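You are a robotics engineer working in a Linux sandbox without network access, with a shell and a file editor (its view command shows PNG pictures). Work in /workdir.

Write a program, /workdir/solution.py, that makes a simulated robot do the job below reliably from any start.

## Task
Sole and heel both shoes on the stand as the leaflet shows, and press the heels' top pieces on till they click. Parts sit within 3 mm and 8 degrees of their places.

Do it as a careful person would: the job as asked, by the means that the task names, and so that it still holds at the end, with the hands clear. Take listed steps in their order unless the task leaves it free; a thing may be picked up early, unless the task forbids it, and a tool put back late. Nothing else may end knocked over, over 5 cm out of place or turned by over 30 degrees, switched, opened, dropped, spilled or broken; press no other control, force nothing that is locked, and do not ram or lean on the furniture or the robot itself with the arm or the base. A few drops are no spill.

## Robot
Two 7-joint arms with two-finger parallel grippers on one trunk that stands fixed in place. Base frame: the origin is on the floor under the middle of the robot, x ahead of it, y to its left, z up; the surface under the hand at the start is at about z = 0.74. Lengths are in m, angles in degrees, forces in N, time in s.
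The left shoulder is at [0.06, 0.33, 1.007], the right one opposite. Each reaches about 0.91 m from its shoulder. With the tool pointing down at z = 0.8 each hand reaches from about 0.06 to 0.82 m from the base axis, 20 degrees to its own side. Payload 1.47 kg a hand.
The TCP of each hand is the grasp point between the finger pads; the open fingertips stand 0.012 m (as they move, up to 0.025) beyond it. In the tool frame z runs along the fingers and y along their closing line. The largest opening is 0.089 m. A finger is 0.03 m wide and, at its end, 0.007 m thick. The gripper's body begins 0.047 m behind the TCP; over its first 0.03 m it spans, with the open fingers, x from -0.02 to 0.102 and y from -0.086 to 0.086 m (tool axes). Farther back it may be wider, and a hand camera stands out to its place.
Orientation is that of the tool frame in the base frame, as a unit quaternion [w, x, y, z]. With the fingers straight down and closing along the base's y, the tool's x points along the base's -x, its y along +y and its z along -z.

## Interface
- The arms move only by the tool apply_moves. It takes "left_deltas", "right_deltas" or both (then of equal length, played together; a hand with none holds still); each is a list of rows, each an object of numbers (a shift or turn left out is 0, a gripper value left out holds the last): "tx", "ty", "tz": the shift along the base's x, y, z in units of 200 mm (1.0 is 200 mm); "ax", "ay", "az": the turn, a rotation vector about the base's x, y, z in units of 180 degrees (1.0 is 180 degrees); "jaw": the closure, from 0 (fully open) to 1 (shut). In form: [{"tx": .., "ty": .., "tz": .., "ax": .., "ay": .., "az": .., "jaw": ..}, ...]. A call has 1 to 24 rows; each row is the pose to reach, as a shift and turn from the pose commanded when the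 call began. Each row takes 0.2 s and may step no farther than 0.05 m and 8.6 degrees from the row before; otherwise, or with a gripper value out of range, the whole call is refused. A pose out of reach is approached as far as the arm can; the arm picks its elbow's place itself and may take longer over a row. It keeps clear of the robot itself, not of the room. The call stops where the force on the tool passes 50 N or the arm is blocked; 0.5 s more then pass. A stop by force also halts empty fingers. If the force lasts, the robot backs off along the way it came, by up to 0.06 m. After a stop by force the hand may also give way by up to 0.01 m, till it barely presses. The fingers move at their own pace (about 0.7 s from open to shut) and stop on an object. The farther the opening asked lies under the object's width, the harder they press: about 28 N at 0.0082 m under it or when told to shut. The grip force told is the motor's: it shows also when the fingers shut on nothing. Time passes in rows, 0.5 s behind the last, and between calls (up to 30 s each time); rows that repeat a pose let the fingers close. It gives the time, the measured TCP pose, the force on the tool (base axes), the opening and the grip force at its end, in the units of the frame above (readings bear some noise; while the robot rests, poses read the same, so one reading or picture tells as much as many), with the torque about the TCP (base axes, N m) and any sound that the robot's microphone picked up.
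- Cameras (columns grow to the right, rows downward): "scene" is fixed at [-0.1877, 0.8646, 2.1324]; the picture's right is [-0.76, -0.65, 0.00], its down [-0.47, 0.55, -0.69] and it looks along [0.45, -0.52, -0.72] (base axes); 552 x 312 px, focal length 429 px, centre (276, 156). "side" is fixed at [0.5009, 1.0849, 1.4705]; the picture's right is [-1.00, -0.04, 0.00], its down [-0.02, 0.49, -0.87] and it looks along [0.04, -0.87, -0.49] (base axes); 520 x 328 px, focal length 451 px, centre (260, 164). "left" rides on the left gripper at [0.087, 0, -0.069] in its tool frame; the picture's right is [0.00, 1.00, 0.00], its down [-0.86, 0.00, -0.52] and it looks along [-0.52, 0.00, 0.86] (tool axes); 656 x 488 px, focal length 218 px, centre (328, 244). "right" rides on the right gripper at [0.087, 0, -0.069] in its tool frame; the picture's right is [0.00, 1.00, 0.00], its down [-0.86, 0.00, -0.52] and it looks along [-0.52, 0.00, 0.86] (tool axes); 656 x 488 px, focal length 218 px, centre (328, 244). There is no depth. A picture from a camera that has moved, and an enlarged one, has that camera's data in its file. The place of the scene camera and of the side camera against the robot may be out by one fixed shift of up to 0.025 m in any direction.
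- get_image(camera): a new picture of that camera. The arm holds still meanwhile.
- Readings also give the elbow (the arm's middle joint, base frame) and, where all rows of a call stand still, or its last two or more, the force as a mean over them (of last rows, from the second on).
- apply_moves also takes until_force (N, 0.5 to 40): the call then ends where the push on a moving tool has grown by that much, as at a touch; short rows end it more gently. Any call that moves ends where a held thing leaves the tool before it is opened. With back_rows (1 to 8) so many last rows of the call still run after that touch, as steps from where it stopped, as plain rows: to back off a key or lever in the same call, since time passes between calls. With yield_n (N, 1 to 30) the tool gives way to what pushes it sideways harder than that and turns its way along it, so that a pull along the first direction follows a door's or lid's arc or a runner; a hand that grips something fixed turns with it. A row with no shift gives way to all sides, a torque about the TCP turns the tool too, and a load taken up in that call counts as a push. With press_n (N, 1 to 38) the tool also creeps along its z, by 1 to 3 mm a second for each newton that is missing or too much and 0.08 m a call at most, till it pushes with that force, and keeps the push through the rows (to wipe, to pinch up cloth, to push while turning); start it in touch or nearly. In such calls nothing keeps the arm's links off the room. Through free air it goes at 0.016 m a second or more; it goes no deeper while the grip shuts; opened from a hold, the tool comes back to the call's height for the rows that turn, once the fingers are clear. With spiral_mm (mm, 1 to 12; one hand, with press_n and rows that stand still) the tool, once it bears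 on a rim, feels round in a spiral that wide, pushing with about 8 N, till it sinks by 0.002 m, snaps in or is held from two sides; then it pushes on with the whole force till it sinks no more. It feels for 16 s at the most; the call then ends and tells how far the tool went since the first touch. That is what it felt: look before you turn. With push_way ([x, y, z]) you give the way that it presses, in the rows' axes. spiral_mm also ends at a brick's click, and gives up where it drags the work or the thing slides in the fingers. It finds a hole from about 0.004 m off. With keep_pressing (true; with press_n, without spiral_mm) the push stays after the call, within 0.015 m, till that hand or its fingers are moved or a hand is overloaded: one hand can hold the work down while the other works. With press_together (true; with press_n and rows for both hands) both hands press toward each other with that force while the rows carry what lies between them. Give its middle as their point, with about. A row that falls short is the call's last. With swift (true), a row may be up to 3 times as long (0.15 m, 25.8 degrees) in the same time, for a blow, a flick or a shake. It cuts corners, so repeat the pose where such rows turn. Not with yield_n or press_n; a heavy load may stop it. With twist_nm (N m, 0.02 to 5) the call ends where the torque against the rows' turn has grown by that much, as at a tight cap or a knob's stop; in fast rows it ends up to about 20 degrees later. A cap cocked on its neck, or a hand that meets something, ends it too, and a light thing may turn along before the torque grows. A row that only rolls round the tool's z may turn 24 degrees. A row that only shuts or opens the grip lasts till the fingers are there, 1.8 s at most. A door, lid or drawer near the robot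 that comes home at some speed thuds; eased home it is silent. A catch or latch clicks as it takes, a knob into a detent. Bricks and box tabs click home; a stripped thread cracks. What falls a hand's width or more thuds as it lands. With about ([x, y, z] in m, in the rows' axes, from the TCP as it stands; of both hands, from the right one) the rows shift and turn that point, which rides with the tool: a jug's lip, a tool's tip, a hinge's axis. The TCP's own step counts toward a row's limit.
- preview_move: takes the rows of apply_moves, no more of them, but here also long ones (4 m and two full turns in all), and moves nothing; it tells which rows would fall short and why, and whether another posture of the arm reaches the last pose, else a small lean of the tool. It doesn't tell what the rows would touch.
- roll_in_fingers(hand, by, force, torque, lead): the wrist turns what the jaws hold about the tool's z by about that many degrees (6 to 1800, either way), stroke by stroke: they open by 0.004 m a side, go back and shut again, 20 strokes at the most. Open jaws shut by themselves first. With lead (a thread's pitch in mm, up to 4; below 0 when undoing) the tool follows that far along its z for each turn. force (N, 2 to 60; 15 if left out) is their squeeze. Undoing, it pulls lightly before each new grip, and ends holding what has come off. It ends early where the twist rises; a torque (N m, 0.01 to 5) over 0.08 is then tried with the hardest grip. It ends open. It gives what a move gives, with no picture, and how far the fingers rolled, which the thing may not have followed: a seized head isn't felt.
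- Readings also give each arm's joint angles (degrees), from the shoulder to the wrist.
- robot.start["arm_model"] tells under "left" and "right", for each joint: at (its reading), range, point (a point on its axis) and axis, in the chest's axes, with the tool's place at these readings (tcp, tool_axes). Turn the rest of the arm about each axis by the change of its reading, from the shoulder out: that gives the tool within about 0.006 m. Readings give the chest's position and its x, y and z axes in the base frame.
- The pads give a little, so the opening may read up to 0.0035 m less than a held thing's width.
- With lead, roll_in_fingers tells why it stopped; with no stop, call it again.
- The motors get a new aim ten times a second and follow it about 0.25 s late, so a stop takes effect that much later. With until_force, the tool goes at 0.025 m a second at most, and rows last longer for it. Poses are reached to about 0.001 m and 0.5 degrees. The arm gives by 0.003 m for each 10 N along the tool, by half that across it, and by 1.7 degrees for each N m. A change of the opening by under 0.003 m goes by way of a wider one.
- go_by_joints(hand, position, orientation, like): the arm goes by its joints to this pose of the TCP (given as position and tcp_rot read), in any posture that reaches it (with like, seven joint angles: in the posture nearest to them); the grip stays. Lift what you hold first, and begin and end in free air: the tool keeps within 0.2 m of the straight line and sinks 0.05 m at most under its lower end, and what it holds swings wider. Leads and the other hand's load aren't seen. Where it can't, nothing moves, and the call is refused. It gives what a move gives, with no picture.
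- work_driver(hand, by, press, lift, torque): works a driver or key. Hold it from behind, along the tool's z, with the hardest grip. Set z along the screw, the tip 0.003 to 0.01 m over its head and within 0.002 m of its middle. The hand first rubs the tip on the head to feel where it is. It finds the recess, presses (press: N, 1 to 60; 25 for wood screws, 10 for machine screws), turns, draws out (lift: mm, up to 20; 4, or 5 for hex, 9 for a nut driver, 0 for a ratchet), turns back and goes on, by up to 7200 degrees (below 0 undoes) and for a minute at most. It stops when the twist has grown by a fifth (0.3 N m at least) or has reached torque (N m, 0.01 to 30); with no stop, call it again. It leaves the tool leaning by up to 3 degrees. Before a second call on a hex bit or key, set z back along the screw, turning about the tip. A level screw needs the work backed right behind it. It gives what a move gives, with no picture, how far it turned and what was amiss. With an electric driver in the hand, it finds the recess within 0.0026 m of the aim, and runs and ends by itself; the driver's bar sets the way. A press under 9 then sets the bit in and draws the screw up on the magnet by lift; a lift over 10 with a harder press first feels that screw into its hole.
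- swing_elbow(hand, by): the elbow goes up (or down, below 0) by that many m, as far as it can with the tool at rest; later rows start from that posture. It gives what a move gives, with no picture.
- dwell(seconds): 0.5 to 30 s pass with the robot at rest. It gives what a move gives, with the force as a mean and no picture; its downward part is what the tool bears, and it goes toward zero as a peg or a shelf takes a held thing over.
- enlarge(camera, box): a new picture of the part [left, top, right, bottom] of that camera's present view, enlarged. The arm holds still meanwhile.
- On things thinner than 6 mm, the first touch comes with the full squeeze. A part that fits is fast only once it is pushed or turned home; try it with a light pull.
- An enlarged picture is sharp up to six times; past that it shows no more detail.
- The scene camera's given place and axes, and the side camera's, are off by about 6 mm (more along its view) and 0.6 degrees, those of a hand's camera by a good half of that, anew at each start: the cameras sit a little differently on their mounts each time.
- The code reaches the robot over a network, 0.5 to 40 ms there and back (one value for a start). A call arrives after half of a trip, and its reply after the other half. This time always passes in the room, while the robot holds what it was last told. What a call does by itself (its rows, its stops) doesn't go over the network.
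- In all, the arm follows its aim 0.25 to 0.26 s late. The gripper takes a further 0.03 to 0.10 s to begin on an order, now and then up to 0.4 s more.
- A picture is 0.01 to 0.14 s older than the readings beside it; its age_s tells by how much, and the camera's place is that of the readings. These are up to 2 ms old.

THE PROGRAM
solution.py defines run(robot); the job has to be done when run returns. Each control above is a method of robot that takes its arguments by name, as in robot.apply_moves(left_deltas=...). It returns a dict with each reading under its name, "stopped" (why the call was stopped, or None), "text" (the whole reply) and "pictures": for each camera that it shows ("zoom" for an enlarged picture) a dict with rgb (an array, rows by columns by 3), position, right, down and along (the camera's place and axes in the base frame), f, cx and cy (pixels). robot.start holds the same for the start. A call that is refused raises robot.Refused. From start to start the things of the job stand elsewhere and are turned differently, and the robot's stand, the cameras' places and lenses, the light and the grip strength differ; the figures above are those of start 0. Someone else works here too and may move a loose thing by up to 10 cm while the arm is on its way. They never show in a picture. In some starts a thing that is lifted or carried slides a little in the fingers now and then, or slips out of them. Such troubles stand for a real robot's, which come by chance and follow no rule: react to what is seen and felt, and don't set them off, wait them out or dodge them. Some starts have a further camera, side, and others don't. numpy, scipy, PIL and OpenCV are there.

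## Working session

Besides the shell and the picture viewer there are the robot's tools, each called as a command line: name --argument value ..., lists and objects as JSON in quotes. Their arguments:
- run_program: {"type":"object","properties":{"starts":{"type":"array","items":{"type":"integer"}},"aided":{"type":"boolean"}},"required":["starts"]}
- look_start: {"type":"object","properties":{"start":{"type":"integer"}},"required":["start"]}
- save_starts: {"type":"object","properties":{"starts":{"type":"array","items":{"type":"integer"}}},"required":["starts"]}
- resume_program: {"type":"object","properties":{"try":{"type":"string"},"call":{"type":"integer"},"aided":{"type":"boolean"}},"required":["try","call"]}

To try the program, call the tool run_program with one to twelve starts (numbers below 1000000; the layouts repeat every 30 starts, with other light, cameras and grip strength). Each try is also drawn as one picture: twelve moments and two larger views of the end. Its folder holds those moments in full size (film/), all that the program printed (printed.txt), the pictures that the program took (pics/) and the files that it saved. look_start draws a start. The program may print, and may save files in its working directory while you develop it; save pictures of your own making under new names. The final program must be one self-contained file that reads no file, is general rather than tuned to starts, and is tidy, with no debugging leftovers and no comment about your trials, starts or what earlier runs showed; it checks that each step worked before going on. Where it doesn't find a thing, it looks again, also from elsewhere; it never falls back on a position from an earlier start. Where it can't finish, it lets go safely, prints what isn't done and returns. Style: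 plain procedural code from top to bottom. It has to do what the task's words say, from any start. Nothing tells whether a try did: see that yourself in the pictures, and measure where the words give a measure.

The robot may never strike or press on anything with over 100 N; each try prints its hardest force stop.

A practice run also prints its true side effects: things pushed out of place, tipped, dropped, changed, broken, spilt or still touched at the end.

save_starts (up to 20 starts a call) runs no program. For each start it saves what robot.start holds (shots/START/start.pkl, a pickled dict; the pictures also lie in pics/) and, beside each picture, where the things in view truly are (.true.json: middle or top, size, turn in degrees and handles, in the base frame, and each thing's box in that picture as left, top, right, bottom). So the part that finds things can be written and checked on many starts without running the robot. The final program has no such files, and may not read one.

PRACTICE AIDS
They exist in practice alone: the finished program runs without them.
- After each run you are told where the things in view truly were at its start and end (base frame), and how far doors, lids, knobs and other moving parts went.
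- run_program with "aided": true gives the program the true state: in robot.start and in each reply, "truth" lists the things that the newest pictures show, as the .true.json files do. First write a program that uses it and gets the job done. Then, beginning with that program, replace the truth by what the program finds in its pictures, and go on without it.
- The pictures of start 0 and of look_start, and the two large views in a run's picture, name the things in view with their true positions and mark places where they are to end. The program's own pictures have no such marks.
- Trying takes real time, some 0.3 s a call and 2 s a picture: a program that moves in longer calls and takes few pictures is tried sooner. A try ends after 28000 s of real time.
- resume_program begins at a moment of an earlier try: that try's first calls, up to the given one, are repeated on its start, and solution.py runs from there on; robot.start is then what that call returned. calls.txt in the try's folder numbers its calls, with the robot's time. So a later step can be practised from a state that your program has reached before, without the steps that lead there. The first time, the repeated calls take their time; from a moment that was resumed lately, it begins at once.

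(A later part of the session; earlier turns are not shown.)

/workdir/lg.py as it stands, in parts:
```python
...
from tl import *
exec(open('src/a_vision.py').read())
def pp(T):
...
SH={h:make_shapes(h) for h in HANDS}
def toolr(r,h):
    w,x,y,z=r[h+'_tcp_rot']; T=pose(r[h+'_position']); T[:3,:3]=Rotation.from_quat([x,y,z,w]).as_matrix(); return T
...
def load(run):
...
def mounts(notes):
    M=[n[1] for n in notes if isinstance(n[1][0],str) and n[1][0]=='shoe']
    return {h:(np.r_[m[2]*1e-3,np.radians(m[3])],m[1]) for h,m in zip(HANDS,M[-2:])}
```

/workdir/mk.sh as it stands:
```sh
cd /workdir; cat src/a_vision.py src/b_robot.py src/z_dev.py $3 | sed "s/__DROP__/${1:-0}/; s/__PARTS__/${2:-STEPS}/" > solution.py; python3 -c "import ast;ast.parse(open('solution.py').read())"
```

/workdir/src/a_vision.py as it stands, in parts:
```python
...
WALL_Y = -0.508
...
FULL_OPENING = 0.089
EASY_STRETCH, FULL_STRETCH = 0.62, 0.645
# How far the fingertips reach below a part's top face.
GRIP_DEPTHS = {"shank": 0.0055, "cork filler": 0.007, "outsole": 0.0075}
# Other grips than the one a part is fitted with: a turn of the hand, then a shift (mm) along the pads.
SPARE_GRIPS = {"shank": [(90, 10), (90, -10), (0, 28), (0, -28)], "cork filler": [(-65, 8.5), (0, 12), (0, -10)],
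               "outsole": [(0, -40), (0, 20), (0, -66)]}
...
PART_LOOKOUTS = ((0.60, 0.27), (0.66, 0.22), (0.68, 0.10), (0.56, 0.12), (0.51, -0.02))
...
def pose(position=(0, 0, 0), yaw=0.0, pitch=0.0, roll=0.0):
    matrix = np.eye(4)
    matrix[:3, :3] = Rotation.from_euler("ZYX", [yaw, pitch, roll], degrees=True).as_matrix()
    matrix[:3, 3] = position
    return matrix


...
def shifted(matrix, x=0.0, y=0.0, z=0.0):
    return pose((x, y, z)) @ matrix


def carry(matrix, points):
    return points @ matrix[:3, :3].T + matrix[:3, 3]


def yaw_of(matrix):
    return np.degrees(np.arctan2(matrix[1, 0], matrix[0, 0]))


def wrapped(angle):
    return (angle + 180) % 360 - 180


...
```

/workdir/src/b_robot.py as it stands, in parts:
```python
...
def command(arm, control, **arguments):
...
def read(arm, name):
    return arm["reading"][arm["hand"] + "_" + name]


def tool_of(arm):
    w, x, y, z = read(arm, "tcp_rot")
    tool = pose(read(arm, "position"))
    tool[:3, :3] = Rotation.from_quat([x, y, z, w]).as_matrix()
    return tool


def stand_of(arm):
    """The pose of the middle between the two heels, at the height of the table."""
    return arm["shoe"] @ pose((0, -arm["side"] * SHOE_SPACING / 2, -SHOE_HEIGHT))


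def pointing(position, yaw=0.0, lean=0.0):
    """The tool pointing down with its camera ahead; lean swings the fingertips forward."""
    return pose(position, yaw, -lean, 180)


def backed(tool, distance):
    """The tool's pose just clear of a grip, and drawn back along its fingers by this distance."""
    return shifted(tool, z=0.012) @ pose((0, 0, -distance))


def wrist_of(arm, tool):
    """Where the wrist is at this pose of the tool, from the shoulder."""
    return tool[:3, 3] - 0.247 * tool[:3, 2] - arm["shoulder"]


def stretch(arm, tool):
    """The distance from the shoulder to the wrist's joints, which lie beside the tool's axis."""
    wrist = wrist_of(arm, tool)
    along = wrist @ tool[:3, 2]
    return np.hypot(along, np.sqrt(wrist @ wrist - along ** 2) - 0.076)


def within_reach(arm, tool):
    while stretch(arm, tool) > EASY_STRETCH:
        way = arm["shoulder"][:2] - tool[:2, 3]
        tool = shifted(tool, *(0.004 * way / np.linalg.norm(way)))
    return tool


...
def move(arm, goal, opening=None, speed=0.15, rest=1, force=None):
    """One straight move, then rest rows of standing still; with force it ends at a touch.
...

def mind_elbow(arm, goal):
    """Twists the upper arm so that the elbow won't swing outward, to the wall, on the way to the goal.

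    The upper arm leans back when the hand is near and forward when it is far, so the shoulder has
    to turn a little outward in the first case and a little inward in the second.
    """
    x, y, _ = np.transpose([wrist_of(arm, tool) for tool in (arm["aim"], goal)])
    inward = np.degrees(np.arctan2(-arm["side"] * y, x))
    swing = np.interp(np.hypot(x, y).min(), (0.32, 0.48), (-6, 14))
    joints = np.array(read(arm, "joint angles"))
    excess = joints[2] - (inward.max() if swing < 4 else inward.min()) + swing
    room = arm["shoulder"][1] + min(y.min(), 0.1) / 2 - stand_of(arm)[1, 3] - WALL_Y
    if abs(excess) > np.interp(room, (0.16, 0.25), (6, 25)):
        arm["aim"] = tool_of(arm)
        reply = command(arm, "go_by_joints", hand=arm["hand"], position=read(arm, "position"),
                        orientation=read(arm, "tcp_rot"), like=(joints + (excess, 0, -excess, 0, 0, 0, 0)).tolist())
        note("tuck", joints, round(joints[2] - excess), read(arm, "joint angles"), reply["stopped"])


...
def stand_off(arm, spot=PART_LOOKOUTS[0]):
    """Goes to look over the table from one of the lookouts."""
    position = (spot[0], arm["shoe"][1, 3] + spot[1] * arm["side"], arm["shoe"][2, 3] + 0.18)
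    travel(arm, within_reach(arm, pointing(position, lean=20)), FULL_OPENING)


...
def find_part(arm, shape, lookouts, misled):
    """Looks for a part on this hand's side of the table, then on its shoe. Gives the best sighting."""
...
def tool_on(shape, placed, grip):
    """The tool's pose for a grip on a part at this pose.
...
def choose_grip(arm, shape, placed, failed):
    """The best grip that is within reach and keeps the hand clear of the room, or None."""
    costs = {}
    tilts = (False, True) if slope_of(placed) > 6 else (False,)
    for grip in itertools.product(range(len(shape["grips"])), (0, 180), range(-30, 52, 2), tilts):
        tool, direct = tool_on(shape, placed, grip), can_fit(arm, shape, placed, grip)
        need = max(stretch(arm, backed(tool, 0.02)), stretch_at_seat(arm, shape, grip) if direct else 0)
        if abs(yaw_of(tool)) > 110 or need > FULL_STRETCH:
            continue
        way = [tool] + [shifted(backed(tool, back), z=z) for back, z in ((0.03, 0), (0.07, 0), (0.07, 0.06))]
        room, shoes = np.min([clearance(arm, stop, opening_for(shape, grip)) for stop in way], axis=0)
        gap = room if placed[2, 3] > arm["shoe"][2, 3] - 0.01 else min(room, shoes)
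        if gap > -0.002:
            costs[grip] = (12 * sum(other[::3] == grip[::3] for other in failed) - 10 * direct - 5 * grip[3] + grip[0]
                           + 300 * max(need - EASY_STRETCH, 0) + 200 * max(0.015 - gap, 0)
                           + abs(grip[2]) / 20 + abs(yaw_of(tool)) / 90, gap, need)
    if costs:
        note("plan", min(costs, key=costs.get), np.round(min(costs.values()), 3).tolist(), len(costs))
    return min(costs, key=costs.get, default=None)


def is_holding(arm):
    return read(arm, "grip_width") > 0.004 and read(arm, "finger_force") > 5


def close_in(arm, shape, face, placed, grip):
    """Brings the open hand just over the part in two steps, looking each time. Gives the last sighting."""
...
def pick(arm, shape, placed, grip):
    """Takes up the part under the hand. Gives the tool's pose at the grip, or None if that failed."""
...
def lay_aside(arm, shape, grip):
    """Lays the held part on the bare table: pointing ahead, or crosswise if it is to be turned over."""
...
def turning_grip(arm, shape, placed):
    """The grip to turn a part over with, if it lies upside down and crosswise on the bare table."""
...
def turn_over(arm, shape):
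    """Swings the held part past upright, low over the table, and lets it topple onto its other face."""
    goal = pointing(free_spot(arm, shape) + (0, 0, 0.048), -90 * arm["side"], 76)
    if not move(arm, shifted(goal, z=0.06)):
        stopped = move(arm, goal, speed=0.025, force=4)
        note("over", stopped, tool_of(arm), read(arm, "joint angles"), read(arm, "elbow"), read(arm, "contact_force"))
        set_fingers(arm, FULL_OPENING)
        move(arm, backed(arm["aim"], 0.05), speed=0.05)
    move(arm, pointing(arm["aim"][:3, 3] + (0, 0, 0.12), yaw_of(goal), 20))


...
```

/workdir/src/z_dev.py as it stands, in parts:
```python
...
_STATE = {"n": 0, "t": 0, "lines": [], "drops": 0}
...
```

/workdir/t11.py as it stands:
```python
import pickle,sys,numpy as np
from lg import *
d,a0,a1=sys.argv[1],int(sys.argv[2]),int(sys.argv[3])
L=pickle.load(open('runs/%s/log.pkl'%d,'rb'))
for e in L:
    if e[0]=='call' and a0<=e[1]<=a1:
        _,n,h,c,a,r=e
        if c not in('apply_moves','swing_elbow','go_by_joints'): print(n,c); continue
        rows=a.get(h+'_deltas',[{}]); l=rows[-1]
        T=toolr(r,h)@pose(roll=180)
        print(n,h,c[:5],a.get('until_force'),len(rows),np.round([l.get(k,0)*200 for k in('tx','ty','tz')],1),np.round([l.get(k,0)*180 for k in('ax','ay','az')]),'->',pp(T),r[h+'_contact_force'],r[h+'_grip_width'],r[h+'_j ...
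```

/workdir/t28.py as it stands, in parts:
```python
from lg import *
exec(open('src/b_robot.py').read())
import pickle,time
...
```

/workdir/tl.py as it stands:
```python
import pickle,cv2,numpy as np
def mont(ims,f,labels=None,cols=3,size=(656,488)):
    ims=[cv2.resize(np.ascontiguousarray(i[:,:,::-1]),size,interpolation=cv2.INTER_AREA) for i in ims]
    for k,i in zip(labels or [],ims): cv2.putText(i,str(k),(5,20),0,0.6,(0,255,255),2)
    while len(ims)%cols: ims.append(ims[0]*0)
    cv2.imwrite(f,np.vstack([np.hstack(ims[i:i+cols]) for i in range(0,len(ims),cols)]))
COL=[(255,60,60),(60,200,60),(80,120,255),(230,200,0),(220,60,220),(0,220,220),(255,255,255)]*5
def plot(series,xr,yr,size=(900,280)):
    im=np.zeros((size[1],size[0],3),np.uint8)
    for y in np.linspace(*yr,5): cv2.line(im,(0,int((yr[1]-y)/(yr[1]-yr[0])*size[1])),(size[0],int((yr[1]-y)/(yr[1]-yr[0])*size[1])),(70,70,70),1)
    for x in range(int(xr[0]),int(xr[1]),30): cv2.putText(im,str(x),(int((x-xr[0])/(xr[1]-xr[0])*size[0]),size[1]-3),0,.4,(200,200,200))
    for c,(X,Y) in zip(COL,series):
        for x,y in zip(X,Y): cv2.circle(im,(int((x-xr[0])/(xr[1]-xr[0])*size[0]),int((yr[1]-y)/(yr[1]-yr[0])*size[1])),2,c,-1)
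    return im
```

View /workdir/v/a.png

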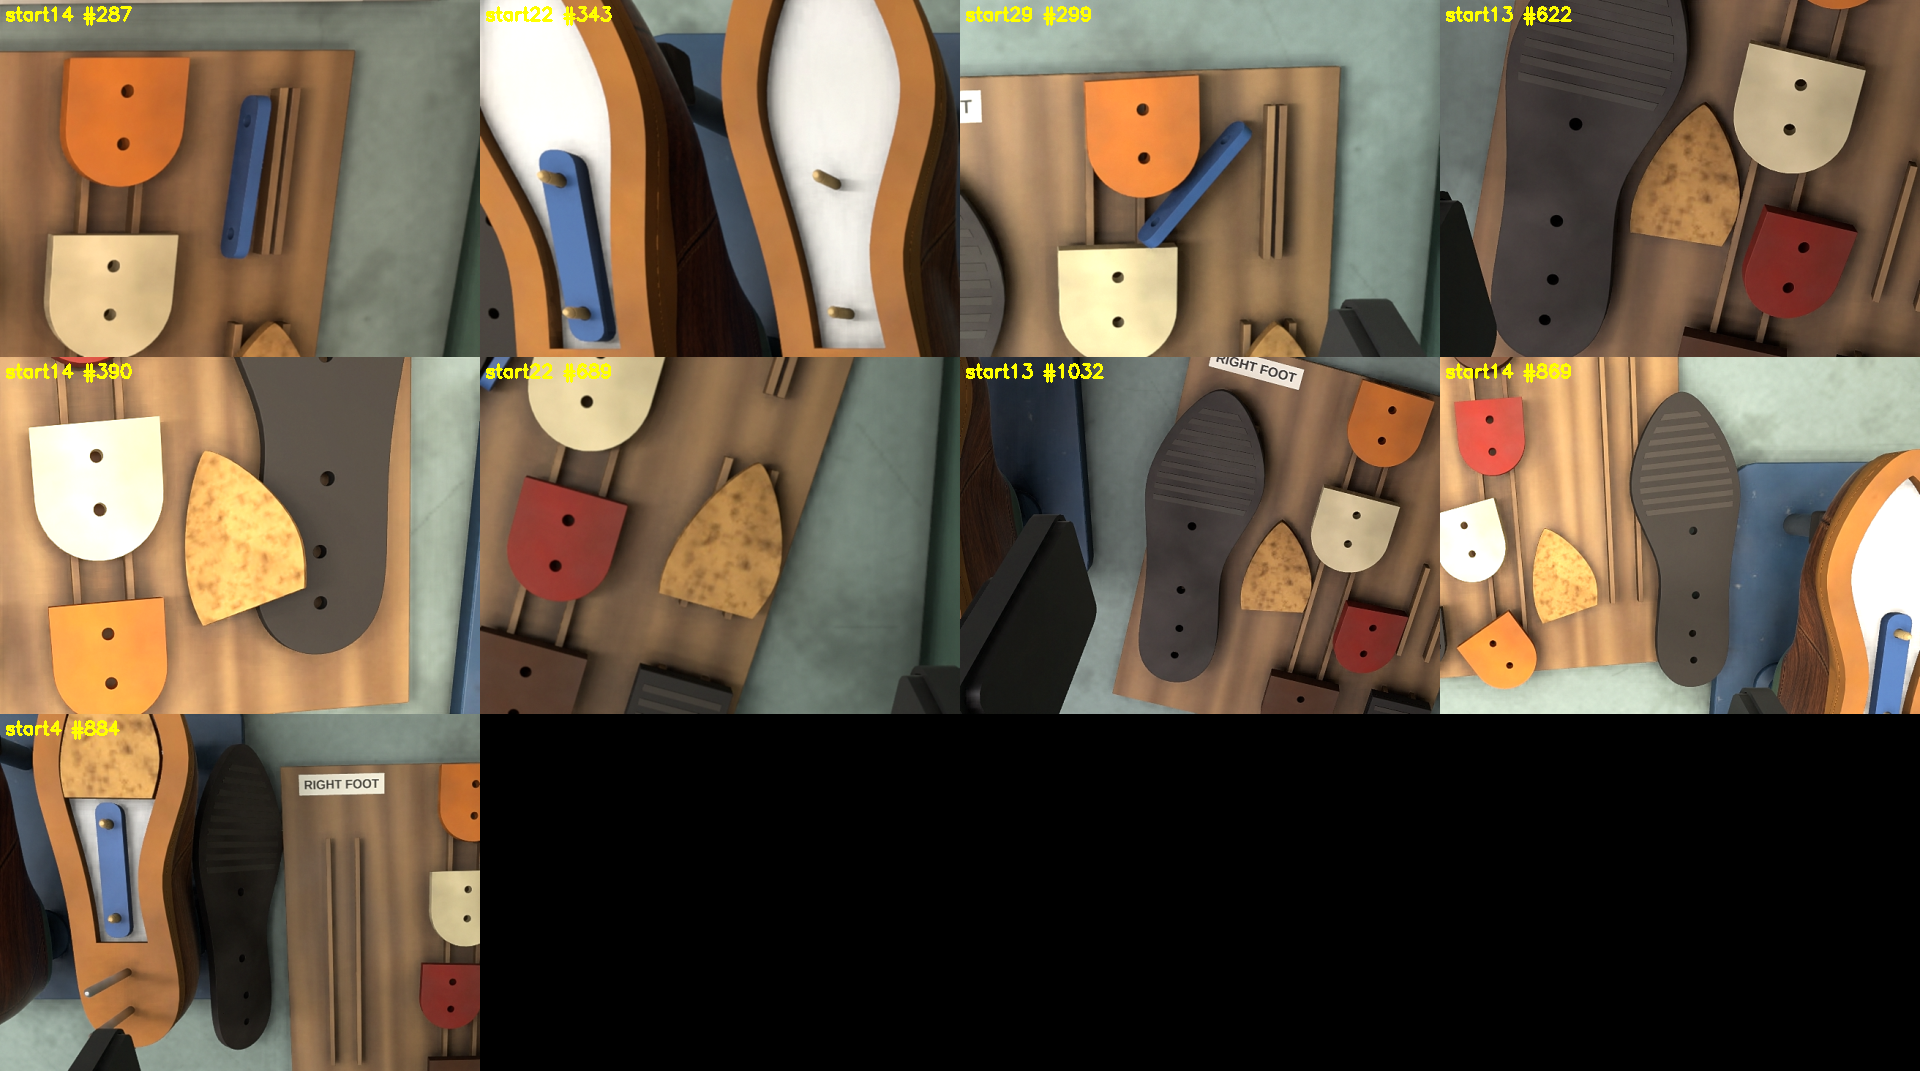

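```bash
cd /workdir; cat > t39.py <<'E'
import pickle,numpy as np
from lg import *
st=pickle.load(open('shots/22/start.pkl','rb'))
def fk(hand,q):
    m=st['arm_model'][hand]; T=np.eye(4); pts=[]
    for p,a,at,v in zip(m['point'],m['axis'],m['at'],q):
        p=np.array(p);a=np.array(a); pts.append(carry(T,p)+st['chest position'])
        S=np.eye(4); S[:3,:3]=Rotation.from_rotvec(a*np.radians(v-at)).as_matrix(); S[:3,3]=p-S[:3,:3]@p
        T=T@S
    M=pose(m['tcp']); M[:3,:3]=np.array(m['tool_axes']).T
    M=T@M; M[:3,3]+=st['chest position']
    return M,pts
if __name__=='__main__':
  print(st['arm_model']['right']['range'])
  for a,b in (([33.6,42,31.2,85.8,-35.6,93.2,-17.7],[10,15,8,140,100,66,-160]),):
    for s in np.linspace(0,1,11):
        M,p=fk('right',np.array(a)*(1-s)+np.array(b)*s)
        print(np.round(M[:3,3],3),np.round(M[:3,2],2),np.round(M[:3,0],2),'elb',np.round(p[3],2))
E
python3 t39.py; python3 t11.py 025_start16 836 848 | cut -c1-220; python3 t11.py 025_start29 596 606 | cut -c1-220; cat src/x_flip.py
```

```text
[[-175.0, 175.0], [-116.0, 118.0], [-175.0, 175.0], [-3.0, 181.0], [-175.0, 175.0], [-95.0, 178.0], [-175.0, 175.0]]
[0.399 0.034 0.836] [ 0.01 -0.59 -0.81] [-0.02  0.81 -0.59] elb [ 0.24 -0.18  1.19]
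[0.357 0.018 0.823] [-0.22 -0.53 -0.82] [-0.22  0.84 -0.49] elb [ 0.24 -0.19  1.2 ]
[0.319 0.01  0.818] [-0.44 -0.43 -0.79] [-0.34  0.89 -0.3 ] elb [ 0.23 -0.21  1.21]
[0.289 0.011 0.82 ] [-0.62 -0.27 -0.74] [-0.36  0.93 -0.05] elb [ 0.23 -0.22  1.22]
[0.27  0.02  0.827] [-0.74 -0.07 -0.66] [-0.29  0.93  0.22] elb [ 0.23 -0.23  1.23]
[0.266 0.032 0.837] [-0.8   0.16 -0.58] [-0.17  0.87  0.46] elb [ 0.22 -0.25  1.24]
[0.276 0.044 0.848] [-0.77  0.39 -0.49] [-0.04  0.75  0.66] elb [ 0.22 -0.26  1.25]
[0.301 0.05  0.858] [-0.67  0.62 -0.41] [0.04 0.59 0.81] elb [ 0.21 -0.27  1.26]
[0.337 0.046 0.865] [-0.49  0.8  -0.35] [0.05 0.42 0.9 ] elb [ 0.2  -0.28  1.26]
[0.38  0.027 0.868] [-0.25  0.92 -0.3 ] [0.   0.31 0.95] elb [ 0.19 -0.29  1.27]
[ 0.423 -0.007  0.867] [ 0.02  0.96 -0.27] [-0.09  0.27  0.96] elb [ 0.18 -0.3   1.28]
836 right apply 4 7 [ -0.1   0.3 -11.8] [ 0. -0. -0.] -> 402.2 -8.8 765.2 | 86.98 36.07 -0.13 [0.6, 0.6, 0.6] 0.0669 [50.1, 39.5, 2.9, 96.8, -22.0, 76.0, -22.6] elb [ 0.2  -0.16  1.2 ] None
837 right apply None 3 [0 0 0] [0 0 0] -> 402.4 -8.4 767.0 | 87.04 35.92 0.06 [0.1, 2.1, 2.0] 0.0545 [50.0, 39.2, 3.0, 96.9, -21.8, 76.0, -22.8] elb [ 0.2  -0.15  1.2 ] None
838 right apply None 4 [ 0.  0. 12.] [0. 0. 0.] -> 402.1 -9.4 778.0 | 87.01 35.84 -0.03 [1.0, -0.5, -0.3] 0.0545 [49.9, 37.9, 3.1, 97.2, -21.7, 77.0, -23.2] elb [ 0.2  -0.16  1.2 ] None
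839 right apply None 4 [ 2.7 40.2 56.4] [ 0.  0. -0.] -> 404.9 32.4 835.1 | 87.01 35.84 -0.03 [-0.1, 0.7, -0.4] 0.0545 [52.0, 39.1, 4.2, 84.8, -20.3, 88.4, -24.6] elb [ 0.19 -0.15  1.2 ] None
840 right apply None 22 [ -4.3 -36.3  13.5] [112.  -3.   2.] -> 399.7 -4.8 847.6 | 89.41 -76.22 0.36 [0.1, -0.5, -0.7] 0.0545 [5.1, 18.1, 13.3, 142.1, 101.0, 67.2, -160.4] elb [ 0.2  -0.31  1.27] None
841 right apply 4 14 [  0.2   0.1 -59.9] [-0. -0.  0.] -> 399.9 -5.1 787.9 | 89.02 -75.76 0.87 [-0.7, 0.1, 0.0] 0.0545 [5.6, 29.8, 12.2, 138.0, 102.0, 66.8, -168.2] elb [ 0.25 -0.3   1.24] None
842 right apply None 2 [0 0 0] [0 0 0] -> 399.9 -5.0 787.9 | 89.02 -75.76 0.87 [-0.2, 0.9, -0.1] 0.0888 [5.6, 29.8, 12.2, 138.0, 102.0, 66.8, -168.2] elb [ 0.25 -0.3   1.24] None
843 right apply None 8 [ -0.  -48.5  24.2] [0. 0. 0.] -> 400.8 -52.8 812.2 | 88.96 -75.75 0.81 [-0.3, 0.1, -0.2] 0.0888 [1.2, 23.5, 8.8, 142.1, 94.6, 70.6, -165.0] elb [ 0.22 -0.32  1.25] None
844 right apply None 13 [  0.   0. 120.] [-56.  -0.   0.] -> 399.5 -53.7 932.1 | 90.24 -19.95 0.04 [0.2, 0.3, 0.3] 0.0888 [9.3, -11.2, 22.8, 137.5, 30.1, 46.0, -78.0] elb [ 0.05 -0.31  1.3 ] None
845 right apply None 3 [ 0.   0.  43.8] [0. 0. 0.] -> 400.0 -54.2 975.0 | 90.08 -19.87 -0.01 [-0.6, 0.4, 0.3] 0.0888 [8.9, -14.6, 21.6, 133.4, 28.4, 53.3, -75.6] elb [ 0.03 -0.32  1.3 ] None
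846 right go_by None 1 [0 0 0] [0 0 0] -> 399.8 -54.1 974.7 | 90.06 -19.87 0.15 [-0.5, -0.4, -0.2] 0.0888 [-3.6, -16.2, 33.0, 133.0, 32.5, 55.1, -78.7] elb [ 0.02 -0.3   1.3 ] None
847 right apply None 10 [55.1 15.2 38.4] [  0.  -0. -45.] -> 454.9 -38.7 1013.4 | 44.98 -20.12 0.14 [0.7, -0.9, 0.0] 0.0888 [-15.7, -16.6, 47.2, 127.0, 23.1, 46.6, -26.0] elb [ 0.02 -0.28  1.3 ] None
848 right apply None 13 [55.  14.2 37.5] [ -0.   0. -45.] -> 510.0 -24.7 1050.3 | 0.00 -20.04 -0.00 [-0.5, 0.0, 0.0] 0.0888 [-54.8, -8.5, 89.4, 108.6, -3.7, 55.1, 37.5] elb [ 0.08 -0.26  1.3 ] None
596 left apply 4 8 [  0.2   0.  -12.3] [ 0. -0.  0.] -> 350.2 -63.6 765.0 | -88.92 36.00 -0.07 [0.2, -0.4, -0.2] 0.0666 [63.2, 44.7, -2.7, 87.4, -14.4, 80.7, -21.6] elb [0.17 0.11 1.18] None
597 left apply None 3 [0 0 0] [0 0 0] -> 349.5 -64.4 766.8 | -88.92 35.85 -0.08 [0.3, -1.7, 2.1] 0.0548 [63.2, 44.4, -2.6, 87.5, -14.3, 80.7, -21.6] elb [0.17 0.11 1.18] None
598 left apply None 4 [ 0.  0. 12.] [0. 0. 0.] -> 349.1 -63.8 777.6 | -88.89 35.92 0.02 [0.4, 0.6, 0.8] 0.0548 [63.2, 43.2, -2.6, 87.7, -14.4, 81.8, -21.8] elb [0.17 0.12 1.19] None
599 left apply None 4 [  0.7 -40.5  56.7] [-0.  0.  0.] -> 348.5 -103.6 834.0 | -89.08 35.92 -0.04 [-0.2, 0.2, -0.1] 0.0548 [64.6, 45.7, -1.8, 73.4, -13.6, 93.7, -22.9] elb [0.17 0.11 1.17] None
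600 left apply None 22 [ 0.4 39.5 14.1] [-112.   -1.   -1.] -> 350.6 -64.8 847.6 | -89.20 -76.15 -0.63 [-0.2, 0.2, -0.4] 0.0548 [17.9, 16.6, 15.0, 144.3, 116.1, 62.7, -163.8] elb [0.18 0.27 1.27] None
601 left apply 4 14 [ -0.1   0.1 -59.9] [ 0. -0. -0.] -> 350.7 -64.2 788.2 | -89.20 -76.15 -0.63 [0.1, 0.3, 0.3] 0.0548 [18.3, 28.9, 13.3, 140.3, 117.0, 65.0, -172.4] elb [0.23 0.26 1.24] None
602 left apply None 2 [0 0 0] [0 0 0] -> 350.7 -64.2 788.2 | -89.20 -76.15 -0.63 [-0.1, 0.3, 0.3] 0.0886 [18.3, 28.9, 13.3, 140.3, 117.0, 65.0, -172.4] elb [0.23 0.26 1.24] None
603 left apply None 8 [-0.  48.5 24.1] [0. 0. 0.] -> 351.2 -16.4 812.4 | -89.47 -76.10 -0.42 [-0.3, -0.3, -0.6] 0.0886 [13.8, 21.2, 10.4, 146.6, 110.0, 67.9, -169.2] elb [0.2  0.28 1.26] None
604 left apply None 13 [  0.   0. 120.] [56. -0. -0.] -> 350.5 -16.3 932.4 | -90.01 -19.78 0.08 [0.4, 0.0, 0.3] 0.0886 [18.7, -10.6, 26.0, 137.6, 28.8, 41.1, -65.2] elb [0.05 0.31 1.3 ] None
605 left apply None 3 [ 0.   0.  43.8] [0. 0. 0.] -> 350.1 -15.2 976.1 | -89.93 -19.95 0.07 [-0.2, -0.5, -0.9] 0.0886 [18.4, -14.6, 24.7, 133.7, 27.5, 48.8, -63.2] elb [0.03 0.32 1.3 ] None
606 left go_by None 1 [0 0 0] [0 0 0] -> 350.2 -15.1 976.4 | -90.08 -19.87 0.01 [0.2, -0.3, 0.9] 0.0886 [-0.6, -17.8, 41.8, 132.9, 34.6, 52.0, -68.5] elb [0.01 0.29 1.3 ] None


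_dropping = place


def place(arm, shape, held):
    if _STATE["drops"] or "underside" not in shape or _STATE["rng"].random() > 0.35:
        return _dropping(arm, shape, held)
    _STATE["drops"] += 1
    fake = dict(shape, upside_down=True)
    tool = tool_of(arm)
    lay_aside(arm, fake, tool @ held, tool)
    share, face, placed = find_part(arm, shape, PART_LOOKOUTS[::-1], [])
    grip = turning_grip(arm, fake, placed)
    note("TEST FLIP", grip)
    if grip:
        share, face, placed = close_in(arm, shape, face, placed, grip)
        if share and pick(arm, shape, placed, grip) is not None:
            turn_over(arm, shape)
    note("TEST FLIP END")
    stand_off(arm, PART_LOOKOUTS[-1])
```

```bash
cd /workdir; for f in a_vision b_robot; do cp src/$f.py src/${f}_v5.py.bak; done
python3 - <<'E'
s=open('src/b_robot.py').read()
def rep(a,b):
    global s
    assert s.count(a)==1,(s.count(a),a)
    s=s.replace(a,b)
rep('''def within_reach(arm, tool):''','''def wrist_bend(arm, tool):
    """How far the wrist is from straight. Below 0 the arm swings its elbow and wrist out sideways."""
    reach = stretch(arm, tool)
    forearm = np.arccos(min((reach ** 2 + FOREARM ** 2 - UPPER_ARM ** 2) / (2 * FOREARM * reach), 1))
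    return np.degrees(np.arccos(wrist_of(arm, tool) @ tool[:3, 2] / reach) - forearm) - FOREARM_KINK


def within_reach(arm, tool):''')
rep('''def mind_elbow(arm, goal):''','''def change_posture(arm, goal, joints):
    """Goes to the goal by the joints, into the posture nearest to these. Gives why it was stopped, or None."""
    x, y, z, w = Rotation.from_matrix(goal[:3, :3]).as_quat().tolist()
    stopped = command(arm, "go_by_joints", hand=arm["hand"], position=goal[:3, 3].tolist(),
                      orientation=[w, x, y, z], like=list(map(float, joints)))["stopped"]
    note("tuck", np.array(joints), read(arm, "joint angles"), stopped)
    arm["aim"] = tool_of(arm) if stopped else goal
    return stopped


def mind_elbow(arm, goal):''')
rep('''    if abs(excess) > np.interp(room, (0.16, 0.25), (6, 25)):
        arm["aim"] = tool_of(arm)
        reply = command(arm, "go_by_joints", hand=arm["hand"], position=read(arm, "position"),
                        orientation=read(arm, "tcp_rot"), like=(joints + (excess, 0, -excess, 0, 0, 0, 0)).tolist())
        note("tuck", joints, round(joints[2] - excess), read(arm, "joint angles"), reply["stopped"])
''','''    wrist_flipped = abs(joints[4]) > 90
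    if wrist_flipped:
        joints[4:] = 0, 50, wrapped(joints[4] + joints[6])
    if wrist_flipped or abs(excess) > np.interp(room, (0.16, 0.25), (6, 25)):
        change_posture(arm, tool_of(arm), joints + (excess, 0, -excess, 0, 0, 0, 0))
''')
rep('''        if abs(yaw_of(tool)) > 110 or need > FULL_STRETCH:
            continue
''','''        to_wall = (arm["shoulder"] + wrist_of(arm, tool) - stand_of(arm)[:3, 3])[1] - WALL_Y
        if abs(yaw_of(tool)) > 110 or need > FULL_STRETCH or to_wall < 0.1 * grip[3]:
            continue
        if to_wall < 0.2 and wrist_bend(arm, tool) < -4:
            continue
''')
rep('''    if not move(arm, shifted(goal, z=0.06)):
        stopped = move(arm, goal, speed=0.025, force=4)''','''    if not change_posture(arm, shifted(goal, z=0.06), TURNING_POSTURE):
        stopped = move(arm, goal, speed=0.025, force=4)''')
rep('''        move(arm, backed(arm["aim"], 0.05), speed=0.05)
    move(arm, pointing(arm["aim"][:3, 3] + (0, 0, 0.12), yaw_of(goal), 20))''','''        move(arm, backed(arm["aim"], 0.05), speed=0.05)
        move(arm, pointing(arm["aim"][:3, 3] + (0, 0, 0.12), yaw_of(goal), 20))''')
rep('''            turn_over(arm, shape)
        elif is_holding(arm):''','''            turn_over(arm, shape)
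        if is_holding(arm):''')
open('src/b_robot.py','w').write(s)
s=open('src/a_vision.py').read()
rep('''EASY_STRETCH, FULL_STRETCH = 0.62, 0.645
''','''EASY_STRETCH, FULL_STRETCH = 0.62, 0.645
UPPER_ARM, FOREARM, FOREARM_KINK = 0.298, 0.351, 12.7
# The joint angles, elbow in, at which a hand lies almost level before the stand.
TURNING_POSTURE = (15, 17, 10, 145, 105, 68, -163)
''')
open('src/a_vision.py','w').write(s)
E
cat > src/x_flip.py <<'E'


_dropping = place


def place(arm, shape, held):
    if _STATE["drops"] or "underside" not in shape:
        return _dropping(arm, shape, held)
    _STATE["drops"] += 1
    fake = dict(shape, upside_down=True)
    lean = np.degrees(np.arcsin(tool_of(arm)[2, 0]))
    lay_aside(arm, fake, (0, 0, lean, False))
    share, face, placed = find_part(arm, shape, PART_LOOKOUTS[::-1], [])
    grip = turning_grip(arm, fake, placed)
    note("TEST FLIP", grip)
    if grip:
        share, face, placed = close_in(arm, shape, face, placed, grip)
        if share and pick(arm, shape, placed, grip) is not None:
            turn_over(arm, shape)
    note("TEST FLIP END")
    stand_off(arm, PART_LOOKOUTS[-1])
E
cat > t40.py <<'E'
import pickle,sys,numpy as np
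from lg import *
import itertools
def note(*a): pass
exec(open('src/b_robot.py').read())
out=[]
for d in sys.argv[1:]:
    L=pickle.load(open('runs/%s/log.pkl'%d,'rb'))
    for e in L:
        if e[0]=='call' and e[3] in('apply_moves',):
            _,n,h,c,a,r=e; q=np.array(r[h+'_joint angles'])
            arm={'shoulder':np.array([0.06,0.33 if h=='left' else -0.33,1.007])}
            if abs(q[4])<15 and q[5]<40 or q[5]<0: out.append((q[5],wrist_bend(arm,toolr(r,h)),q[4]))
out=np.array(out); o=out[np.abs(out[:,2])<15]; print(len(o),np.mean(o[:,0]-o[:,1]),np.std(o[:,0]-o[:,1])); print(np.round(out[out[:,0]<0][::3]).tolist())
E
python3 t40.py 026_start11 024_start23; cat t28.py
```

```text
132 0.13429874595852895 0.28314790898782344
[[-26.0, -25.0, 18.0], [-41.0, -38.0, 22.0], [-25.0, -25.0, 14.0], [-10.0, -11.0, -74.0], [-2.0, -7.0, -68.0], [-6.0, -11.0, -88.0], [-7.0, -12.0, -93.0], [-5.0, -13.0, -103.0], [-5.0, -13.0, -103.0], [-5.0, -11.0, -92.0], [-35.0, -34.0, 14.0], [-42.0, -42.0, 4.0], [-36.0, -35.0, 14.0]]
from lg import *
exec(open('src/b_robot.py').read())
import pickle,time
def note(*a): pass
for s,mid in ((1,(0.59,0.015)),(10,(0.54,-0.035)),(2,(0.64,0.015)),(3,(0.54,0.015)),(5,(0.59,-0.085)),(7,(0.59,0.015)),(8,(0.54,0.015)),(9,(0.59,0.015))):
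    views,notes,calls=load('019_start%d'%s); M=mounts(notes); out=[]; done=set()
    for n,it in notes:
        if isinstance(it[0],str) and it[0]=='=====': h,name=it[1:]
        if isinstance(it[0],str) and it[0]=='measure' and it[2]>0.7 and (h,name) not in done:
            done.add((h,name)); side=1 if h=='left' else -1
            arm={'shoe':M[h][1],'side':side,'shoulder':np.array([0.06,0.33*side,1.007])}
            got=[]
            def note(*a): got.append(a)
            t=time.time(); g=choose_grip(arm,SH[h][name],it[1],[]); t=time.time()-t
            out.append('%s%s %s %s'%(h[0],name[:3],g,got[0][2][1:] if got else None))
    print(s,'%.2fs'%t,'; '.join(out))
```

```bash
cd /workdir; cat > t41.py <<'E'
from lg import *
import pickle,time,sys
old={}; exec(open('src/a_vision.py').read()+open('src/b_robot_v5.py.bak').read(),old); old['note']=lambda *a:None
exec(open('src/b_robot.py').read())
def note(*a): pass
for d in sys.argv[1:]:
    views,notes,calls=load(d); M=mounts(notes); out=[]; done=set(); mb=99
    for n,it in notes:
        if isinstance(it[0],str) and it[0]=='=====': h,name=it[1:]
        if isinstance(it[0],str) and it[0]=='measure' and it[2]>0.7 and (h,name) not in done and h=='right':
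            done.add((h,name)); side=-1
            arm={'shoe':M[h][1],'side':side,'shoulder':np.array([0.06,0.33*side,1.007])}
            g=choose_grip(arm,SH[h][name],it[1],[]); g0=old['choose_grip'](arm,SH[h][name],it[1],[])
            mb=min(mb,wrist_bend(arm,tool_on(SH[h][name],it[1],g)))
            if g!=g0: out.append('%s %s -> %s'%(name,g0,g))
    print(d,'%.1f'%mb,out)
E
python3 t41.py $(cd runs; ls -d 024_*); sh mk.sh 0 STEPS src/x_flip.py; cat > t42.py <<'E'
import json,glob
for s in range(30):
    import pickle
    f=glob.glob('shots/%d/*scene*.true.json'%s)+glob.glob('shots/%d/pics/*scene*.true.json'%s)
    t=json.load(open(f[0])); t=t['things'] if isinstance(t,dict) else t
    sh=[x for x in t if 'shoe' in x['name']]
    print(s,[ (x['name'][:5],x['centre'][:2]) for x in sh][:1],end='; ')
E
python3 t42.py
```

```text
024_start17 8.2 []
024_start18 9.7 []
024_start19 6.0 []
024_start20 2.5 []
024_start21 3.5 []
024_start22 47.9 []
024_start23 0.6 []
024_start24 6.6 []
024_start25 2.5 []
024_start26 5.1 []
024_start27 2.7 []
024_start28 6.4 []
0 []; 1 []; 2 []; 3 []; 4 []; 5 []; 6 []; 7 []; 8 []; 9 []; 10 []; 11 []; 12 []; 13 []; 14 []; 15 []; 16 []; 17 []; 18 []; 19 []; 20 []; 21 []; 22 []; 23 []; 24 []; 25 []; 26 []; 27 []; 28 []; 29 []; 
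```

```bash
cd /workdir; sh mk.sh 2 '("cream lift","brown lift","orange lift","red lift","top piece")' src/x_flip.py; grep -n "^_DROP\|^_PARTS" solution.py
```

```text
1150:_DROP = 2
1151:_PARTS = ("cream lift","brown lift","orange lift","red lift","top piece")
```

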